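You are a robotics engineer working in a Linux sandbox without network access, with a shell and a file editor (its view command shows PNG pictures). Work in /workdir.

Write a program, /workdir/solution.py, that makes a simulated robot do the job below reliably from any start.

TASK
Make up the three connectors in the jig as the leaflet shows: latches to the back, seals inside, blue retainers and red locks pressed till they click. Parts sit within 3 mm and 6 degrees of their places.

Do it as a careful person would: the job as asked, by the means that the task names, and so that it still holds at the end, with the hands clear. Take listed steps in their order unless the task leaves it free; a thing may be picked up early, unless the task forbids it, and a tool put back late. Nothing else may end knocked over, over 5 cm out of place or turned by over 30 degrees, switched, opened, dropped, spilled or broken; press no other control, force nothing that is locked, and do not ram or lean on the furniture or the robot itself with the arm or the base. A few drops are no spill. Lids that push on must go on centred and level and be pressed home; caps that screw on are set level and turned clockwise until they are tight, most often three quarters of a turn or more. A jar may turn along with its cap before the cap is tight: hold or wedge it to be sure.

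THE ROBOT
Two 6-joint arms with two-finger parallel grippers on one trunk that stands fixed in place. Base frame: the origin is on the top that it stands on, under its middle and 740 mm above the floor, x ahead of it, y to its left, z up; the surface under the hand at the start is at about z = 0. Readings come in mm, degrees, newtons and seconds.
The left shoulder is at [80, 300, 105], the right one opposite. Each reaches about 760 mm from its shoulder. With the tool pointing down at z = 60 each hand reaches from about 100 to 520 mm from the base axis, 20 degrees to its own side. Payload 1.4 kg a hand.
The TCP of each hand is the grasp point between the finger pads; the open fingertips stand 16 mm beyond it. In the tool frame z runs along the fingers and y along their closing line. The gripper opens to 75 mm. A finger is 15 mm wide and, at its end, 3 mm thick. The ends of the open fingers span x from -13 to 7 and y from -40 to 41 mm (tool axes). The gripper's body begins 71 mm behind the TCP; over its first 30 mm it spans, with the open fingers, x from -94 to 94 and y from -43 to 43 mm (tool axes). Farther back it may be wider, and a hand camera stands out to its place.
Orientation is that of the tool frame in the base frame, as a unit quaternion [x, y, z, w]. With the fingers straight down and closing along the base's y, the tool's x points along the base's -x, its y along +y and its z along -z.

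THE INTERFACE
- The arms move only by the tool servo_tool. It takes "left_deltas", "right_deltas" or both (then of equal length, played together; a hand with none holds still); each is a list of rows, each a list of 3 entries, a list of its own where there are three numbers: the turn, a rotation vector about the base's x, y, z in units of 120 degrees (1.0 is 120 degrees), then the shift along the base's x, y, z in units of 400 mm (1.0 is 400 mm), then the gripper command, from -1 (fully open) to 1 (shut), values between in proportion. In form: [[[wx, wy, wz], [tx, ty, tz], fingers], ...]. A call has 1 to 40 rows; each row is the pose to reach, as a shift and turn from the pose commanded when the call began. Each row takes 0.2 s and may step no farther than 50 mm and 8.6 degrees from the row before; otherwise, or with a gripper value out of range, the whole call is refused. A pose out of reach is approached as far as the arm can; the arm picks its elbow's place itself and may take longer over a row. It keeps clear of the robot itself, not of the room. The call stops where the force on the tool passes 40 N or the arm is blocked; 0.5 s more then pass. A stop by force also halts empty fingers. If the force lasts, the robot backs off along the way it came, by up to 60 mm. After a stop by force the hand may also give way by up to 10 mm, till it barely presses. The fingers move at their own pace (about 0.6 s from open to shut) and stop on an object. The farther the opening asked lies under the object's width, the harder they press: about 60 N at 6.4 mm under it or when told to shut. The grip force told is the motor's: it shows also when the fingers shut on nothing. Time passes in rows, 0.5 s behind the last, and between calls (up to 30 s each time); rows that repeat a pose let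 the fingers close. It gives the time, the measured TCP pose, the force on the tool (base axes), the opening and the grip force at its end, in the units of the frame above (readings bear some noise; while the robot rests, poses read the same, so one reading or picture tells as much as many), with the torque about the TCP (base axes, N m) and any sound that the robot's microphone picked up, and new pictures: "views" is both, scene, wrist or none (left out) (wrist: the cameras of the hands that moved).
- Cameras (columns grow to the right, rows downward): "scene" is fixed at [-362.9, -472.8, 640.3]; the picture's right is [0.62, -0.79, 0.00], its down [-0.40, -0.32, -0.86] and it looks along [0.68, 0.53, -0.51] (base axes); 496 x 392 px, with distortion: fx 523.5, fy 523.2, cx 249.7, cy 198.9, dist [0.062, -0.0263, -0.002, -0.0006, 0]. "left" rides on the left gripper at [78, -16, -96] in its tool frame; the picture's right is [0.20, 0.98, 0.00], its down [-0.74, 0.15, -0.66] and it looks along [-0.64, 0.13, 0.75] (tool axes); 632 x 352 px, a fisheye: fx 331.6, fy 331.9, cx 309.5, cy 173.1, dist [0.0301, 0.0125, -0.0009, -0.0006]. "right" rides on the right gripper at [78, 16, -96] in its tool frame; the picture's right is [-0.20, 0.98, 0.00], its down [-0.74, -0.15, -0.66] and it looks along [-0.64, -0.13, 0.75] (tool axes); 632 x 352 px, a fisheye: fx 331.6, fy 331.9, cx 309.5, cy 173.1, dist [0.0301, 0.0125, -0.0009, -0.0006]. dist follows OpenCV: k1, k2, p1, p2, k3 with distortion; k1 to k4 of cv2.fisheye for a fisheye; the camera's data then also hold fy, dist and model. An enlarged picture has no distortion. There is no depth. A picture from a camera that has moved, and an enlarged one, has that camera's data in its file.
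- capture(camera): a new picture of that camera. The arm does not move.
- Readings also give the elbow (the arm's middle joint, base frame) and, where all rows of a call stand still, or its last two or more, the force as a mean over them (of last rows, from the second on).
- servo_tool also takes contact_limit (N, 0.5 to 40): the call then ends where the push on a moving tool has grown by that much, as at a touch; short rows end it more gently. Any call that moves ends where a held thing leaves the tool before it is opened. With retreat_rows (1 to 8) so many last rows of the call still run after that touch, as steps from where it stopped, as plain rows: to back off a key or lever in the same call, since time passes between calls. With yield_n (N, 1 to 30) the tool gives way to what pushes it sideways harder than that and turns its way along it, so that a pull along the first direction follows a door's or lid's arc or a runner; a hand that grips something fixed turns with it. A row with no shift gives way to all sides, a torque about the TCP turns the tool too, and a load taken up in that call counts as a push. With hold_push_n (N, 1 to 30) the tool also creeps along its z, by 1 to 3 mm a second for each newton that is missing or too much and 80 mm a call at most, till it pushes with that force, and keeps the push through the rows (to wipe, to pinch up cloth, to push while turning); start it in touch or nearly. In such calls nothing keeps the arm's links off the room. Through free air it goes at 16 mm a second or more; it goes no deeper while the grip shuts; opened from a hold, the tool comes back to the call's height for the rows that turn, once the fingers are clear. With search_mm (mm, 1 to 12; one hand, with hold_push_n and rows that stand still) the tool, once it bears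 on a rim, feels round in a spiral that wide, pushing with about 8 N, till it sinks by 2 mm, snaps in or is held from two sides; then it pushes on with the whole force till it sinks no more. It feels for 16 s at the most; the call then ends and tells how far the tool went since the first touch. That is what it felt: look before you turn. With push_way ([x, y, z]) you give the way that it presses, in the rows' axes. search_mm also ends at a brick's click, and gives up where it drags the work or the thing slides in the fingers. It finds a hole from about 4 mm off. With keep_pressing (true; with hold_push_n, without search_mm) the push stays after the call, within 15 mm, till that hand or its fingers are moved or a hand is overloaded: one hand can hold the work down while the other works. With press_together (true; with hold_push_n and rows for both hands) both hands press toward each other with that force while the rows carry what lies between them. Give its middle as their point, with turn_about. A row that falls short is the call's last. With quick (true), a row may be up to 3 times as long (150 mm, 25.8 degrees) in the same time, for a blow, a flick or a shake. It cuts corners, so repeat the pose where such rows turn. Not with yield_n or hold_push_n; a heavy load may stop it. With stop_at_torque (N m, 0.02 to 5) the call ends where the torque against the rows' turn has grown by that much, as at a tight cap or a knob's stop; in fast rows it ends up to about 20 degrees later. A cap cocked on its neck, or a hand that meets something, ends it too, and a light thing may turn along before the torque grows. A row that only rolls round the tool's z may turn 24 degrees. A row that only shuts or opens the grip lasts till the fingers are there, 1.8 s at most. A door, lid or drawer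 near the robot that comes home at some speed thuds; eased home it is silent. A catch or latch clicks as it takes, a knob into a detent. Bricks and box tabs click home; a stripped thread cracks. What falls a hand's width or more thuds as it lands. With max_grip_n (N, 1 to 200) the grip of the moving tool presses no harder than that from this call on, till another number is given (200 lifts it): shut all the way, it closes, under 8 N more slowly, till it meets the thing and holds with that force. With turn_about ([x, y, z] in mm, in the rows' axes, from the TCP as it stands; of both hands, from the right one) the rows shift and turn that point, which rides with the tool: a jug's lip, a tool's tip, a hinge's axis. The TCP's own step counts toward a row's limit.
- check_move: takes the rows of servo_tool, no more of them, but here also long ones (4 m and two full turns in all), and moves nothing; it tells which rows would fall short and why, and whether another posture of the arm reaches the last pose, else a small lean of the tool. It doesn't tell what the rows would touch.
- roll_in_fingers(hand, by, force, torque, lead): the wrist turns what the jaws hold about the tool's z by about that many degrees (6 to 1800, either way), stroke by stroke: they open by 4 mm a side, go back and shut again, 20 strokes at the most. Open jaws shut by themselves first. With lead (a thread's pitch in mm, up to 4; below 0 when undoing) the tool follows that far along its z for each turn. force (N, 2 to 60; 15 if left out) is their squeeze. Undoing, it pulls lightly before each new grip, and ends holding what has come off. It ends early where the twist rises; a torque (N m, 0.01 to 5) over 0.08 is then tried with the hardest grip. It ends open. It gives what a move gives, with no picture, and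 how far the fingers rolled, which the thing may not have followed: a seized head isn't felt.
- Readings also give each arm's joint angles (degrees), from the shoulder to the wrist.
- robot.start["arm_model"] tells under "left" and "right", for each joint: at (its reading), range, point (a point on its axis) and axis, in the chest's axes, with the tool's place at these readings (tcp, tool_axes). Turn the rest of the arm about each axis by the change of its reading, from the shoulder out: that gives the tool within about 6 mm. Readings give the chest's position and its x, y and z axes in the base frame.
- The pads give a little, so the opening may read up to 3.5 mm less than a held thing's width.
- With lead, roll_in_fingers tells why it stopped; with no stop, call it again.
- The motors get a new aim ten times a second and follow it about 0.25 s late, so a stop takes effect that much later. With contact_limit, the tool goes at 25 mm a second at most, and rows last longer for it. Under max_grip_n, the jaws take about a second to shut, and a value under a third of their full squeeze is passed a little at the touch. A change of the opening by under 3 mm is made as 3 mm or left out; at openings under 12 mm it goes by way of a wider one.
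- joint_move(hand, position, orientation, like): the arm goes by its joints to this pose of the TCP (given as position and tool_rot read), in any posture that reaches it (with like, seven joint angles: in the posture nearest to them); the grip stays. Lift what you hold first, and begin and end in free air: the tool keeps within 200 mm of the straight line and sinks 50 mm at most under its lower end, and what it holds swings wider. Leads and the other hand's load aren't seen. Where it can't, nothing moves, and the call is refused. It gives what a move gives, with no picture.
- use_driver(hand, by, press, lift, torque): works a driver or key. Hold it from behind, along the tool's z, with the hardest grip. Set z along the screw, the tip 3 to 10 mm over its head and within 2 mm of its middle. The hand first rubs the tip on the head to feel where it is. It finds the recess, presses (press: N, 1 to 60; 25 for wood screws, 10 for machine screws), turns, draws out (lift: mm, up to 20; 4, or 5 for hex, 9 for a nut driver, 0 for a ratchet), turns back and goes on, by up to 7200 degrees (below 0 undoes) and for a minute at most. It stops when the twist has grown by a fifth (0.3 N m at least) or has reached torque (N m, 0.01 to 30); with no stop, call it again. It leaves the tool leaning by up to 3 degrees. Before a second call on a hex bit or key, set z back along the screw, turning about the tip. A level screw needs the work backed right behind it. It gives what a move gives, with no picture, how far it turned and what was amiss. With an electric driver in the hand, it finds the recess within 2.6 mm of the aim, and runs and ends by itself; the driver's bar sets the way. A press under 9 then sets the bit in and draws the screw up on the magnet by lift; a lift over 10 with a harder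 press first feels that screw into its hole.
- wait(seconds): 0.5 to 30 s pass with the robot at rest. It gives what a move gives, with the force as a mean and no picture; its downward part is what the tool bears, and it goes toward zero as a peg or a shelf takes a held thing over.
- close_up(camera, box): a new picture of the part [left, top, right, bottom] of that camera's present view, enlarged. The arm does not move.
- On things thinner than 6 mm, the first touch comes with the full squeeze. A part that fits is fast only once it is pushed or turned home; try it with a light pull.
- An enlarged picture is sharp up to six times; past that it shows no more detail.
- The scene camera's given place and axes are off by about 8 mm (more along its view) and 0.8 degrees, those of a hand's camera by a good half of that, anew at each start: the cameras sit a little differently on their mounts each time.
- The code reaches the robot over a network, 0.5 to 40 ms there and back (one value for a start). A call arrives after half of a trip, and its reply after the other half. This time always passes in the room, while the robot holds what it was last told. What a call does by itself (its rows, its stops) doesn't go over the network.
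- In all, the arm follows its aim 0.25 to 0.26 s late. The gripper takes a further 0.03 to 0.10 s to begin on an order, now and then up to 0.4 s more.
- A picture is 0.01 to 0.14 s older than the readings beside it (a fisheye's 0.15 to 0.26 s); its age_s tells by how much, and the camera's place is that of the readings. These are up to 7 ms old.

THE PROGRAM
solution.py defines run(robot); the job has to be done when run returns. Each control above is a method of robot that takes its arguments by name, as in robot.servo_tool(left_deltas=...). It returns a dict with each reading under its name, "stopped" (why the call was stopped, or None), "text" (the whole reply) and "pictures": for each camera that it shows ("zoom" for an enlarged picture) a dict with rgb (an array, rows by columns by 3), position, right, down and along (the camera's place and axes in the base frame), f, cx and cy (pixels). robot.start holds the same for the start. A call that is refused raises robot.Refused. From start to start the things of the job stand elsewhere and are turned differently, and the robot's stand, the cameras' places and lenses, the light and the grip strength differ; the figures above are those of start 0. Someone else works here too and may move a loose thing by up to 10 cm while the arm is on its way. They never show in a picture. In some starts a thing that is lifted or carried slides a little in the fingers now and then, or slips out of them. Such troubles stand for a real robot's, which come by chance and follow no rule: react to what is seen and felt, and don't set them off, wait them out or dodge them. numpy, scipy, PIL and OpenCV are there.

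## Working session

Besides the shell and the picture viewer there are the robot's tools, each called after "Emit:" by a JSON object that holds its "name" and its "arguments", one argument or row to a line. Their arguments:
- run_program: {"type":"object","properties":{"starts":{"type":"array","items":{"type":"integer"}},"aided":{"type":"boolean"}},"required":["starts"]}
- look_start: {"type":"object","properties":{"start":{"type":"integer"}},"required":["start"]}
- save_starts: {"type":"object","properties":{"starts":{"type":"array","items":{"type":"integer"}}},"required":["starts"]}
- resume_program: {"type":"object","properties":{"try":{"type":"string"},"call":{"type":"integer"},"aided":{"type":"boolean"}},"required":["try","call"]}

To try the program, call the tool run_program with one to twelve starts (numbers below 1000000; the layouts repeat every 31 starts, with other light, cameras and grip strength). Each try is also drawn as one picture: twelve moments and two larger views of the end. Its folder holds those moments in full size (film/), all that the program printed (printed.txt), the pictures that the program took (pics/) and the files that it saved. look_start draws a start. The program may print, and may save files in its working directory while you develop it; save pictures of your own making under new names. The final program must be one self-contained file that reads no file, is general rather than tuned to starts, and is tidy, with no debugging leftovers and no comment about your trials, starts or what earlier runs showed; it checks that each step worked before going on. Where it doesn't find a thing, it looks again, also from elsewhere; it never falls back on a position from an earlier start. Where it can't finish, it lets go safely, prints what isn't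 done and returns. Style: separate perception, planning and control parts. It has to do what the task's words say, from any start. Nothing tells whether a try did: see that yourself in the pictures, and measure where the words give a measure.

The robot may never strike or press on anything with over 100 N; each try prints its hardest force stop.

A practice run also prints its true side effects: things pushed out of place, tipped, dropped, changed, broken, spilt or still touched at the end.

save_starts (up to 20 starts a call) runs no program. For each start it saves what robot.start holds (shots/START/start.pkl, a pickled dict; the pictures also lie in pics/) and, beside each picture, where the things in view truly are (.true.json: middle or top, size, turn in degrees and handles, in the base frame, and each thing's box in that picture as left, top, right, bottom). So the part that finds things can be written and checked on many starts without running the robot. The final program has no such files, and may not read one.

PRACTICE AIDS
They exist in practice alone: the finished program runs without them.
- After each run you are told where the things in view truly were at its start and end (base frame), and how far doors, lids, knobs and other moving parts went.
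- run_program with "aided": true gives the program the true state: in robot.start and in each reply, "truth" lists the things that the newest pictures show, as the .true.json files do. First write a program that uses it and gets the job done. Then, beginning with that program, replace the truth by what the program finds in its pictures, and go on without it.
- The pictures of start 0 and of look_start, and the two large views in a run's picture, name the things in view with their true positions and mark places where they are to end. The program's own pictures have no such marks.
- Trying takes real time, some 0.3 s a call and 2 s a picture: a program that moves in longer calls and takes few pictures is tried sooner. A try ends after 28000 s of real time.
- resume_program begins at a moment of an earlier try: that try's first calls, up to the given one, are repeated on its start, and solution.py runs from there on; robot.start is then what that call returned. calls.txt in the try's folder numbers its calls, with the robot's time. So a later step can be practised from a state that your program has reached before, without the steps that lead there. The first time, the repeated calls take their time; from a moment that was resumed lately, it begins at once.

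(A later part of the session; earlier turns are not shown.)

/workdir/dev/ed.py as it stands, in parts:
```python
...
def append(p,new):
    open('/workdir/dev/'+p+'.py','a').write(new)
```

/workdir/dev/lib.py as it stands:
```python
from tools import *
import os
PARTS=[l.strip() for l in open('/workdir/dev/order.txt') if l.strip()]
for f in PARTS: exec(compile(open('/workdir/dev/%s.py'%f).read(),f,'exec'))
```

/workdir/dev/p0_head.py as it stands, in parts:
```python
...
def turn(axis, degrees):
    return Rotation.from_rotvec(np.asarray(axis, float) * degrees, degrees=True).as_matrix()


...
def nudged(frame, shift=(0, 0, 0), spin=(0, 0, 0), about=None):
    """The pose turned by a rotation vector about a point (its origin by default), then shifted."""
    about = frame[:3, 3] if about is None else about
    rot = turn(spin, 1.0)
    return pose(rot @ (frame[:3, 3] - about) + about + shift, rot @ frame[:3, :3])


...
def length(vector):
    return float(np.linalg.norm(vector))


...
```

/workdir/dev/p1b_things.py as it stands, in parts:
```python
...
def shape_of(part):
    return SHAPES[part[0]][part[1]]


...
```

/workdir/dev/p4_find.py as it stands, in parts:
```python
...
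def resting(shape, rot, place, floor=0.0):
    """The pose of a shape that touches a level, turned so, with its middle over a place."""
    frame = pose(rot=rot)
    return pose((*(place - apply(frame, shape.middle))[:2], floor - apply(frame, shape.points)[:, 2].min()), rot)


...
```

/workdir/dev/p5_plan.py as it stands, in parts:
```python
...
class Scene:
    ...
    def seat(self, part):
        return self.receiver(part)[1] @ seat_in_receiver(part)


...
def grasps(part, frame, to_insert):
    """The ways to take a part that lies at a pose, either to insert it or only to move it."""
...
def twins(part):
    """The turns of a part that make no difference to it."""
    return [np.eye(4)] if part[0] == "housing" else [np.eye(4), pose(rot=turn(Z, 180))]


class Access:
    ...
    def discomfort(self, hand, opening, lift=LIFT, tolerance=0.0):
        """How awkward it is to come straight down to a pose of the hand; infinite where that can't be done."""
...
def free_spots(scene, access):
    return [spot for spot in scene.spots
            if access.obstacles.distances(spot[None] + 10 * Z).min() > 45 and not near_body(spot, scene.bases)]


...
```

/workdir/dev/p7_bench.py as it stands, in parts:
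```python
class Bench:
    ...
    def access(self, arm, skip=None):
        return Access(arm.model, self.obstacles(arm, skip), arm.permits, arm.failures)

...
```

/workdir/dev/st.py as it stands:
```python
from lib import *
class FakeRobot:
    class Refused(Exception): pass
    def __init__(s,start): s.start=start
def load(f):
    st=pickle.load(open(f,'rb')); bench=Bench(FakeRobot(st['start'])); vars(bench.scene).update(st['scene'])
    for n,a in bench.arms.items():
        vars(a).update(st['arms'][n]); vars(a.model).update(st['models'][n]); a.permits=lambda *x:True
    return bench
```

View /workdir/tmp/m.png

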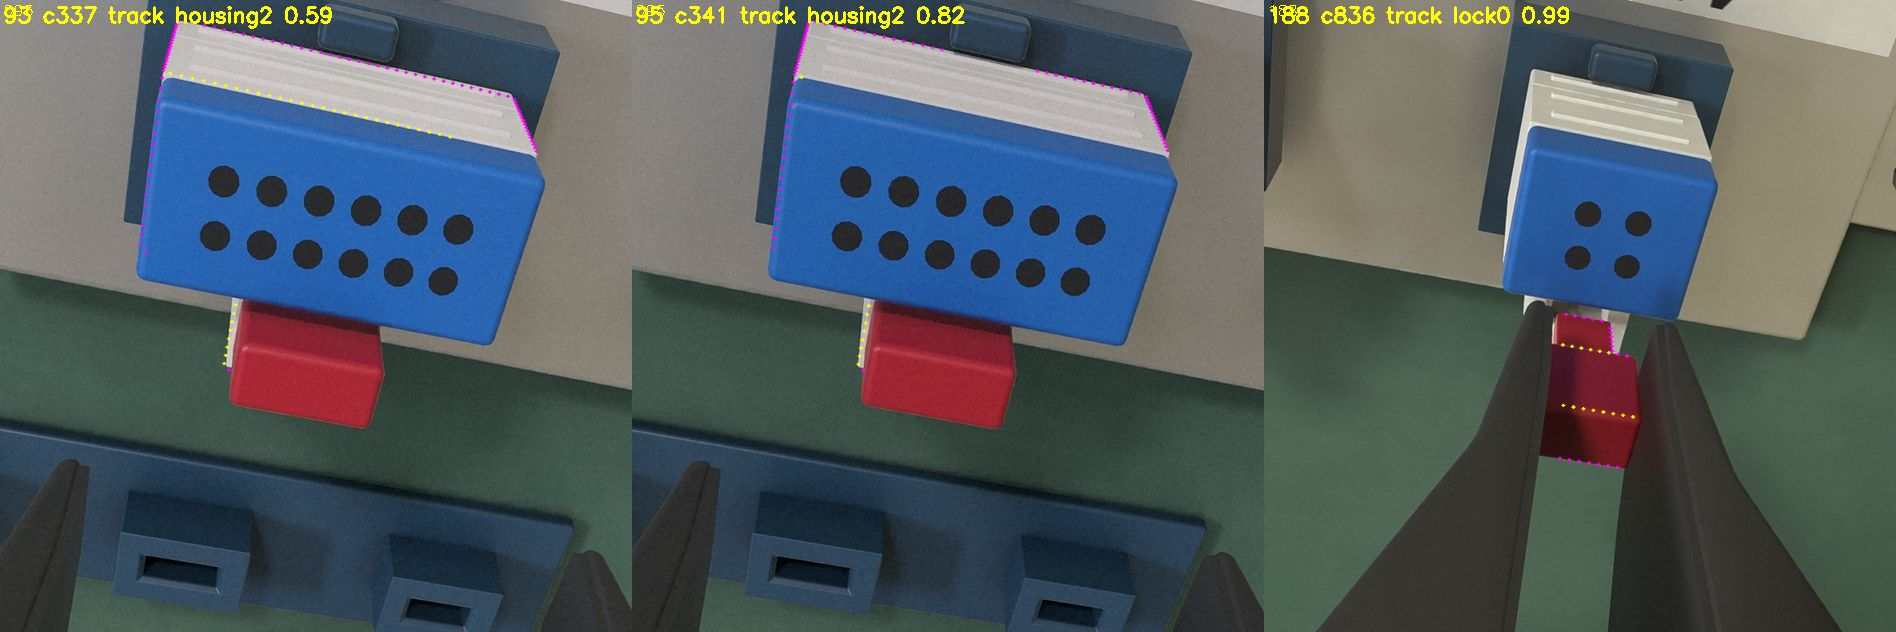

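```bash
cd /workdir; cat > dev/t9.py <<'E'
from st import *
b=load('/workdir/runs/024_start3/state_479.pkl'); part=('lock',2); sc=b.scene
a=b.arms['left']; acc=b.access(a,part); seat=sc.seat(part)
print('jig',sc.jig[:3,3],'leaflet',sc.leaflet[:3,3],len(sc.spots))
for g in grasps(part,seat,True)[:1]: print([acc.discomfort(nudged(seat,12*Z)@tw@g.frame,g.opening) for tw in twins(part)])
sp=sorted(free_spots(sc,acc),key=lambda s:length(s-(500,-150,0))+length(s-seat[:3,3]))
for s in sp[:12]:
    out=[]
    for yaw in range(0,360,30):
        p=resting(shape_of(part),turn(Z,yaw)@turn(X,90),s); out.append(min(acc.discomfort(p@g.frame,g.opening) for g in grasps(part,p,True)))
    print(s.round(),np.round(out))
E
python dev/t9.py
```

```text
jig [279.14 156.77  12.  ] leaflet [479.8  136.11   0.  ] 69
[inf, 4.59608081390229]
[357. -74.   0.] [inf inf inf inf inf 12. inf inf inf 24. 18. inf]
[ 357. -104.    0.] [inf inf inf inf inf 15. inf inf inf 24. inf inf]
[327. -74.   0.] [inf inf inf inf inf 10. inf inf inf 16. 14. inf]
[ 357. -134.    0.] [inf inf inf inf inf 18. inf inf inf 24. inf inf]
[297. -73.   0.] [inf inf inf inf 15. 11. inf inf inf  9. 11. inf]
[ 357. -164.    0.] [inf inf inf inf inf 24. inf inf inf 25. inf inf]
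[271. 377.   0.] [18.  0.  0.  3.  3.  0.  0.  0.  0. inf inf  0.]
[271. 407.   0.] [ 0.  0.  0.  3.  5.  1.  0.  0.  0. inf inf inf]
[301. 437.   0.] [ 0.  0.  0.  9. 12.  8.  0.  0.  0. inf inf inf]
[271. 437.   0.] [ 0.  0.  0.  4.  8.  5.  0.  0.  0. inf inf inf]
[241. 437.   0.] [ 0.  0.  0.  0.  4.  2.  0.  0.  0. inf inf inf]
[362. 466.   0.] [ 0.  0.  9. inf inf inf  6.  0.  0. inf inf inf]
```

```bash
cd /workdir; cat dev/order.txt; wc -l dev/p*.py; cat dev/mk.sh; cat dev/ed.py
```

```text
p0_head
p1_shape
p1b_things
p3_vision
p4_find
p2_kin
p5_plan
p6_arm
p7_bench
p8_job
    84 dev/p0_head.py
   113 dev/p1_shape.py
   111 dev/p1b_things.py
    52 dev/p2_kin.py
   267 dev/p3_vision.py
   143 dev/p4_find.py
   448 dev/p5_plan.py
   173 dev/p6_arm.py
   173 dev/p7_bench.py
   371 dev/p8_job.py
  1935 total
#!/bin/bash
cd /workdir; (for f in $(cat dev/order.txt) "$@"; do cat dev/$f.py; done) > solution.py; python -c "import ast;ast.parse(open('solution.py').read())"; wc -l solution.py
def sub(p,old,new,cnt=1):
    p='/workdir/dev/'+p+'.py'; s=open(p).read(); assert old in s,(p,old); open(p,'w').write(s.replace(old,new) if cnt==0 else s.replace(old,new,cnt))
def between(p,a,b,new):
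    p='/workdir/dev/'+p+'.py'; s=open(p).read(); i=s.index(a); j=s.index(b,i) if b else len(s); open(p,'w').write(s[:i]+new+s[j:])
def append(p,new):
    open('/workdir/dev/'+p+'.py','a').write(new)
```

```bash
cd /workdir; cat dev/p8_job.py
```

```text
class Job:
    """The steps that bring each part from the table to its seat."""
    SQUEEZE = {"housing": 35, "seal": 14, "retainer": 45, "lock": 14}
    DEPTH = {"housing": NEST_RIM - 0.5, "seal": HOUSING_RIM - HOUSING_FLOOR, "retainer": PLUG, "lock": TONGUE}

    def __init__(self, bench):
        self.bench, self.scene = bench, bench.scene
        self.arm, self.load = None, None        # the arm at work; the part in its hand, with its pose there
        self.offered = {}                       # the parts let go in their seats, with the count of clicks before
        self.fumbles = 0                        # how many picks in a row have failed

    def locate(self, arm, part, radius):
        """Find a loose part again, close to where it was last seen."""
        scene, frame, shape = self.scene, self.scene.parts[part], shape_of(part)
        view = self.bench.see(arm.zoom(apply(frame, shape.middle), 28 + radius), part)
        kin = [(part[0], size) for size in range(3) if part[0] == "lock" and (part[0], size) not in scene.seated | {part}]
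        for slack in (((8, 8, 2.5), (1.5, 1.5, 8)), ((8, 8, 6), 8))[not lies_flat(shape, frame):]:
            fit, *rivals = (sized(view, track(view, shape_of(other), frame, radius, slack, (-3, 0, 3), (-6, 0, 6)))
                            for other in [part] + kin)
            if convincing(fit, support=9):
                break
        for rival in best(rivals):
            if convincing(rival) and rival.score > fit.score + 0.05:
                scene.enter((part[0], SHAPES[part[0]].index(rival.shape)), rival.frame)
                raise Trouble(f"another one was taken for the {name_of(part)}")
        if not convincing(fit, 0.1) and not convincing(fit, support=9):
            del scene.parts[part]
            raise Trouble(f"the {name_of(part)} is no longer where it was")
        scene.parts[part] = fit.frame
        return fit.frame

    def in_hand(self, arm, part, guess, view=None, swings=(0,)):
        """The pose of a held part in the hand's frame. Swings are angles by which it may have turned there."""
        shape = shape_of(part)
        view = view or arm.zoom(apply(arm.hand @ guess, shape.middle), 34)
        frame, blockers = view.frame, view.blockers
        view.frame, view.blockers = arm.model.camera_on_hand, [(fingers_shape(arm.opening), np.eye(4), 0.8)]
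        pivot = apply(guess, LOCK_HEAD) if part[0] == "lock" else PINCH
        fit = best(track(view, shape, nudged(guess, spin=angle * Y, about=pivot), 6, ((2, 0.7, 2), (1.5, 6, 1.5)))
                   for angle in swings)[0]
        if not convincing(fit):
            fit = best([fit] + [track(view, shape, nudged(guess, spin=angle * Y, about=pivot), 10, ((6, 2, 6), (4, 12, 4)), (-4, 0, 4))
                                for angle in range(-60, 61, 12)])[0]
        view.frame, view.blockers = frame, blockers
        if not convincing(fit, 0.2):
            raise Trouble(f"the {name_of(part)} is not seen in the fingers")
        self.load = part, fit.frame
        return fit.frame

    def come_over(self, arm, part, hand, opening):
        """Bring the hand over a pose at a part, and find the part from there."""
        hover = arm.model.solve(nudged(hand, LIFT * Z), margin=1)
        if hover is None:
            raise Trouble(f"the {name_of(part)} is out of reach")
        arm.set_fingers(opening)
        self.bench.travel(arm, hover)
        return self.locate(arm, part, 14)

    def drag(self, arm, part, rot, shift):
        """Draw a part over the table, with the shut fingers pressed on top of it."""
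        frame = self.come_over(arm, part, touch_pose(part, self.scene.parts[part], rot)[0], 30)
        hand, tip = touch_pose(part, frame, rot)
        arm.set_fingers(0, 20)
        arm.settle(nudged(hand, 10 * Z), tip, 1.0)
        arm.descend(hand)
        arm.push(hand, tip, -4 * Z)
        for aim in range(10, int(length(shift)) + 30, 8):
            surplus = max(0, aim - length(shift))
            arm.push(nudged(hand, (aim - surplus) * unit(shift)), tip, -4 * Z + (2 + 0.3 * surplus) * unit(shift))
            moved = (apply(arm.hand, tip) - apply(hand, tip)) * (1, 1, 0)
            self.scene.parts[part] = nudged(frame, moved)
            if moved @ unit(shift) > length(shift) - 3:
                break
        arm.push(arm.hand, tip, 2 * Z)
        arm.slide(nudged(arm.hand, LIFT * Z), pace=0.3)
        arm.set_fingers(50)

    def pick(self, arm, part, grasp):
        """Take a part from the table and lift it. Returns its pose in the hand."""
        shape, allowance = shape_of(part), np.zeros(3)
        frame = self.come_over(arm, part, self.scene.parts[part] @ grasp.frame, grasp.opening)
        if not np.isfinite(self.bench.access(arm, part).discomfort(frame @ grasp.frame, grasp.opening, tolerance=1.2)):
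            raise Trouble(f"there is less room at the {name_of(part)} than it seemed")
        for leniency in (1.0, 1.2, 1.5):
            goal = nudged(frame @ grasp.frame, allowance)
            rise = apply(frame, shape.points)[:, 2].max() - apply(goal, FINGERTIP * Z)[2] + 6
            arm.settle(nudged(goal, rise * Z), PINCH, 1.2)
            arm.descend(goal)
            if arm.over(goal, PINCH) > 6:
                raise Trouble(f"a finger came down on something at the {name_of(part)}")
            frame = self.locate(arm, part, 6)
            miss, closing = apply(arm.hand, PINCH) - apply(frame @ grasp.frame, PINCH), goal[:3, 1]
            room = min(3.0, 0.25 * (grasp.opening - grasp.width))
            limits = (1.5, room, 3.5) if part[0] == "lock" else (2.5, room, 1.6)
            if (np.abs(np.array([np.cross(closing, Z), closing, Z]) @ miss) < leniency * np.array(limits)).all():
                break
            allowance += 0.5 * (apply(goal, PINCH) - allowance - apply(arm.hand, PINCH))
            arm.slide(nudged(arm.hand, (rise + 8) * Z), 30, pace=0.3)
        else:
            raise Trouble(f"the fingers would not settle round the {name_of(part)}")
        held = nudged(inverse(grasp.frame), -(miss @ goal[:3, :3]) * (1, 0, 1))
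        arm.set_fingers(0, self.SQUEEZE[part[0]])
        if not -5 < arm.opening - grasp.width < 2.5:
            arm.set_fingers(grasp.opening)
            raise Trouble(f"the fingers did not close on the {name_of(part)}")
        self.load = part, held
        arm.slide(nudged(arm.hand, LIFT * Z), pace=0.3)
        return self.in_hand(arm, part, held)

    def carry(self, arm, part, held, places, height):
        """Carry a part to a height over the place that the arm reaches best. Returns the index of that place."""
        access = self.bench.access(arm, part)
        costs = [access.discomfort(nudged(place @ inverse(held), 10 * Z), arm.opening, height - 10) + 0.5 * index
                 for index, place in enumerate(places)]
        if not np.isfinite(min(costs)):
            raise Trouble(f"the {name_of(part)} can't be brought there as it is held")
        index = int(np.argmin(costs))
        joints = arm.model.solve(nudged(places[index] @ inverse(held), height * Z), margin=1)
        self.bench.travel(arm, joints, part, apply(held, shape_of(part).points), floor=20)
        return index

    def let_go(self, arm):
        self.load = None
        arm.set_fingers(arm.opening + 12)
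        arm.slide(nudged(arm.hand, 38 * Z), pace=0.3)

    def set_down(self, arm, part, held, place):
        self.carry(arm, part, held, [place], LIFT)
        with suppress(Trouble):
            held = self.in_hand(arm, part, held)
        arm.slide(nudged(clear_of_table(place, inverse(held)) @ inverse(held), -1.0 * Z), pace=0.2)
        self.scene.parts[part] = resting(shape_of(part), levelled(place[:3, :3]), apply(arm.hand @ held, shape_of(part).middle))
        self.let_go(arm)

    def turn_lock(self, arm, part, held):
        """Swing a lock between the fingers, against the edge of the jig's plate, till it points along them."""
        for _ in range(4):
            angle = lock_angle(held)
            if angle < 10:
                return held
            plan = plan_swing(self.scene, part, held, self.bench.access(arm, part), arm.opening)
            if plan is None:
                break
            edge, tilt = plan
            outset = swing_pose(edge, held, tilt, 4)
            self.carry(arm, part, held, [outset @ held], 24)
            arm.settle(nudged(outset, 10 * Z), held[:3, 3], 1.5)
            arm.descend(outset)
            arm.set_fingers(0, 4)
            arm.slide(swing_pose(edge, held, tilt), pace=0.15)
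            force, back = 2.2, edge[:3, 1]
            while angle > 4 and force < 9:
                stride = min(5, angle - 2)
                aim = angle - stride
                arm.push(swing_pose(edge, swung(held, aim), min(tilt, aim)), held[:3, 3], -force * back)
                hand = inverse(edge) @ arm.hand
                angle = min(range(-20, int(angle) + 1), key=lambda guess: abs((hand @ swung(held, guess))[1, 3] - 1.75))
                self.note("swing", force, angle, (hand @ swung(held, angle))[:3, 3])
                force = max(0.5, force + 0.11 * (angle - aim))
            arm.slide(nudged(arm.hand, 6 * back), pace=0.2)
            arm.set_fingers(0, 25)
            arm.slide(nudged(arm.hand, 22 * Z), pace=0.3)
            held = self.in_hand(arm, part, swung(held, max(angle, 0)), swings=(0, -10, 10, 20))
        raise Trouble(f"the {name_of(part)} would not swing in the fingers")

    def sight_seat(self, arm, part, held):
        """Measure a held part and its seat in one picture. Returns both."""
        shape, frame = self.scene.receiver(part)
        middle = (apply(arm.hand @ held, shape_of(part).middle) + self.scene.seat(part)[:3, 3]) / 2
        view = arm.zoom(middle, 45)
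        held = self.in_hand(arm, part, held, view)
        view.blockers += [(shape_of(part), arm.hand @ held, 0.6)]
        return held, self.find_receiver(view, part) @ seat_in_receiver(part)

    def find_receiver(self, view, part):
        shape, frame = self.scene.receiver(part)
        view.blockers += [(other, place, 0.4) for other, place in self.scene.things(part) if other not in (shape, LEAFLET)]
        fit = track(view, shape, frame, 5, (1.5, 0.4 if shape is JIG else 1.0))
        if fit.score < 0.6:
            raise Trouble(f"the seat of the {name_of(part)} is not seen")
        return fit.frame

    def insert(self, arm, part, held):
        """Line a held part up over its seat, put it in as far as the fingers allow, and let go."""
        kind, depth, clicks = part[0], self.DEPTH[part[0]], self.bench.clicks
        twin = twins(part)[self.carry(arm, part, held, [nudged(self.scene.seat(part), depth * Z) @ twin for twin in twins(part)], 24)]
        held, seat = self.sight_seat(arm, part, held)
        for offset in ((0, 0), (1.3, 0), (-1.3, 0), (0, 1.3), (0, -1.3)):
            for _ in range(3):
                arm.settle(nudged(seat @ twin @ inverse(held), (depth + 7) * Z), held[:3, 3], 0.6)
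                held, seat = self.sight_seat(arm, part, held)
                shift, spin = difference(seat @ twin, arm.hand @ held)
                if length(shift[:2]) < 0.9 and length(spin) < 2.0:
                    break
            goal, point = seat @ twin @ inverse(held), held[:3, 3]
            lowest = apply(goal, TIP_CORNERS)[:, 2].min()
            spare = max(0, seat[2, 3] + depth + (9.5 if kind == "lock" else 0.3) - lowest)
            goal = nudged(goal, spare * Z + goal[:3, :2] @ offset)
            arm.descend(goal)
            if arm.over(goal, point) > 0.8:
                arm.push(goal, point, -4 * Z)
            if arm.over(goal, point) < depth - spare - 1.8:
                break
            arm.slide(nudged(arm.hand, 16 * Z), pace=0.2)
            held, seat = self.sight_seat(arm, part, held)
        else:
            raise Trouble(f"the {name_of(part)} does not go into its seat")
        self.scene.parts[part], self.offered[part], self.load = nudged(self.scene.seat(part), spare * Z), clicks, None
        if kind == "retainer":
            self.press(arm, goal, point, 26)
        elif kind == "housing" and arm.over(goal, point) > 1.5:
            self.press(arm, goal, point, 14)
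        arm.push(nudged(goal, max(0, arm.over(goal, point)) * Z), point, 1.5 * Z)
        self.let_go(arm)

    def press(self, arm, hand, point, most):
        """Press down harder and harder, till a click is heard."""
        clicks = arm.clicks
        for force in range(6, most + 1, 4):
            arm.push(hand, point, -force * Z)
            self.note("press", force, apply(arm.hand, point) - apply(hand, point))
            if arm.clicks > clicks:
                break
        arm.push(hand, point, -2 * Z)

    def gap_to_seat(self, arm, part):
        """How far a part stands over its seat, measured against what takes it; None if it isn't there."""
        shape, seat = shape_of(part), self.scene.seat(part)
        view = arm.zoom(apply(seat, shape.middle), 40)
        view.blockers += [(shape, seat, 0.6), (shape, self.scene.parts[part], 0.6)]
        receiver = self.find_receiver(view, part)
        view.blockers = view.blockers[:1] + view.blockers[3:] + [(self.scene.receiver(part)[0], receiver, -0.2)]
        seat = receiver @ seat_in_receiver(part)
        fit = best(refine([view], shape, nudged(seat, gap * Z), (6, 3, 3), ((0.3, 0.3, 5), 1.0))
                   for gap in np.arange(0, self.DEPTH[part[0]] + 1))[0]
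        self.note("gap", fit.score, fit.support)
        return (fit.frame[:3, 3] - seat[:3, 3])[2] if fit.score > 0.65 else None

    def press_with_tips(self, arm, part):
        """Push a part home with the ends of the shut fingers."""
        seat = self.scene.seat(part)
        top = apply(seat, shape_of(part).high * Z)
        tip = np.array([-1.0 if part[0] == "seal" else 1.3, 0, 16])
        access = self.bench.access(arm, part)
        rots = [turn(Z, heading(seat[:3, 0]) + yaw) @ DOWN for yaw in ((0, 180) if part[0] == "seal" else (0, 90, 180, 270))]
        goal = min((pose(top - rot @ tip, rot) for rot in rots),
                   key=lambda hand: access.discomfort(nudged(hand, 12 * Z), 0) + 0.05 * length(difference(hand, arm.hand)[1]))
        arm.set_fingers(0, 20)
        self.bench.travel(arm, arm.reach(nudged(goal, 34 * Z), arm.model.solve(goal)))
        arm.settle(nudged(goal, 18 * Z), tip)
        arm.descend(goal)
        self.press(arm, goal, tip, 14 if part[0] == "seal" else 34)
        arm.slide(nudged(goal, 36 * Z), pace=0.3)
        arm.set_fingers(50)

    def note(self, *words):
        pass

    def choose(self, planner, part):
        """Plan with the arms that are calibrated, and failing that with both."""
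        accesses = {name: self.bench.access(arm, part) for name, arm in self.bench.arms.items()}
        ready = {name: access for name, access in accesses.items() if self.bench.arms[name].calibrated}
        return planner(self.scene, part, ready) or (planner(self.scene, part, accesses) if ready != accesses else None)

    def fetch(self, part):
        """Put a part into its seat, or else move it to where it can be taken better."""
        self.bench.survey([part])
        if part not in self.scene.parts:
            raise Trouble(f"the {name_of(part)} was not found")
        plan = self.choose(plan_fetch, part)
        drag = self.choose(plan_drag, part) if plan is None or self.fumbles >= 2 else None
        self.note("plan", plan and (plan[0], self.scene.parts[part] @ plan[1].frame, plan[1].opening, plan[2]), drag)
        if plan is None and drag is None:
            del self.scene.parts[part]
            raise Trouble(f"there is no way to fetch the {name_of(part)}")
        arm = self.arm = self.bench.arms[(drag or plan)[0]]
        self.bench.enlist(arm)
        if drag:
            self.fumbles = 0
            arm.failures.append(touch_pose(part, self.scene.parts[part], drag[1])[0])
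            return self.drag(arm, part, *drag[1:])
        _, grasp, place = plan
        self.fumbles += 1
        arm.failures.append(self.scene.parts[part] @ grasp.frame)
        held = self.pick(arm, part, grasp)
        self.fumbles = 0
        arm.failures.pop()
        if place is not None:
            self.set_down(arm, part, held, place)
        else:
            self.insert(arm, part, self.turn_lock(arm, part, held) if part[0] == "lock" else held)

    def make_fast(self, arm, part):
        """See that a part which was let go in its seat is in it, and press it till it is home."""
        for attempt in range(4):
            gap = self.gap_to_seat(arm, part)
            if gap is None or gap > self.DEPTH[part[0]] - 1:
                del self.offered[part], self.scene.parts[part]
                raise Trouble(f"the {name_of(part)} is not in its seat")
            if self.bench.clicks > self.offered[part] if part[0] in ("retainer", "lock") else gap < 1.3:
                self.scene.parts[part] = self.scene.seat(part)
                self.scene.seated.add(part)
                return
            self.press_with_tips(arm, part)
        raise Trouble(f"the {name_of(part)} does not go home")

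    def clear_hand(self, arm):
        """Get the hand up into free air, and put down what it still holds."""
        if self.load is None and arm.grip == 1 and arm.opening > 6:
            arm.set_fingers(arm.opening + 12)
        if apply(arm.hand, PINCH)[2] < 90:
            arm.slide(nudged(arm.hand, 30 * Z), pace=0.3)
        if self.load is not None:
            part, held = self.load
            self.scene.parts.pop(part, None)
            if arm.opening > 6:
                plan = plan_parking(self.scene, part, held, arm.hand, self.bench.access(arm, part), arm.opening)
                if plan is None:
                    raise Trouble(f"there is no free place for the {name_of(part)}")
                self.set_down(arm, part, held, *plan)
            self.load = None
        arm.set_fingers(50)

    def recover(self):
        """After a mishap: leave the arm at work empty and in free air."""
        for _ in range(3 if self.arm else 0):
            try:
                return self.clear_hand(self.arm)
            except Trouble as trouble:
                self.note("TROUBLE in recover", trouble)
        if self.arm:
            self.load = None
            self.arm.set_fingers(60)

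    def install(self, part):
        """Bring a part to its seat and make it fast, beginning anew after any mishap."""
        last = None
        for _ in range(14):
            try:
                if part not in self.offered:
                    self.fetch(part)
                if part in self.offered:
                    return self.make_fast(self.arm, part)
            except Trouble as trouble:
                self.note("TROUBLE", trouble)
                last = trouble
                self.recover()
        raise Trouble(f"the {name_of(part)} could not be fitted: {last}")


STEPS = ([("housing", size) for size in (2, 1, 0)] + [(kind, 2) for kind in ("seal", "retainer", "lock")]
         + list(product(("seal", "retainer", "lock"), (1, 0))))


def run(robot):
    bench = Bench(robot)
    job = Job(bench)
    try:
        bench.prepare()
        bench.survey(STEPS, 2)
        for part in STEPS:
            job.install(part)
    except (Trouble, robot.Refused) as trouble:
        print(f"Stopped: {trouble}.")
    for arm in bench.arms.values():
        with suppress(Trouble, robot.Refused):
            bench.park(arm)
    undone = [name_of(part) for part in STEPS if part not in bench.scene.seated]
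    print("Not fitted: " + ", ".join(undone) + "." if undone else "All three connectors are made up.")
```

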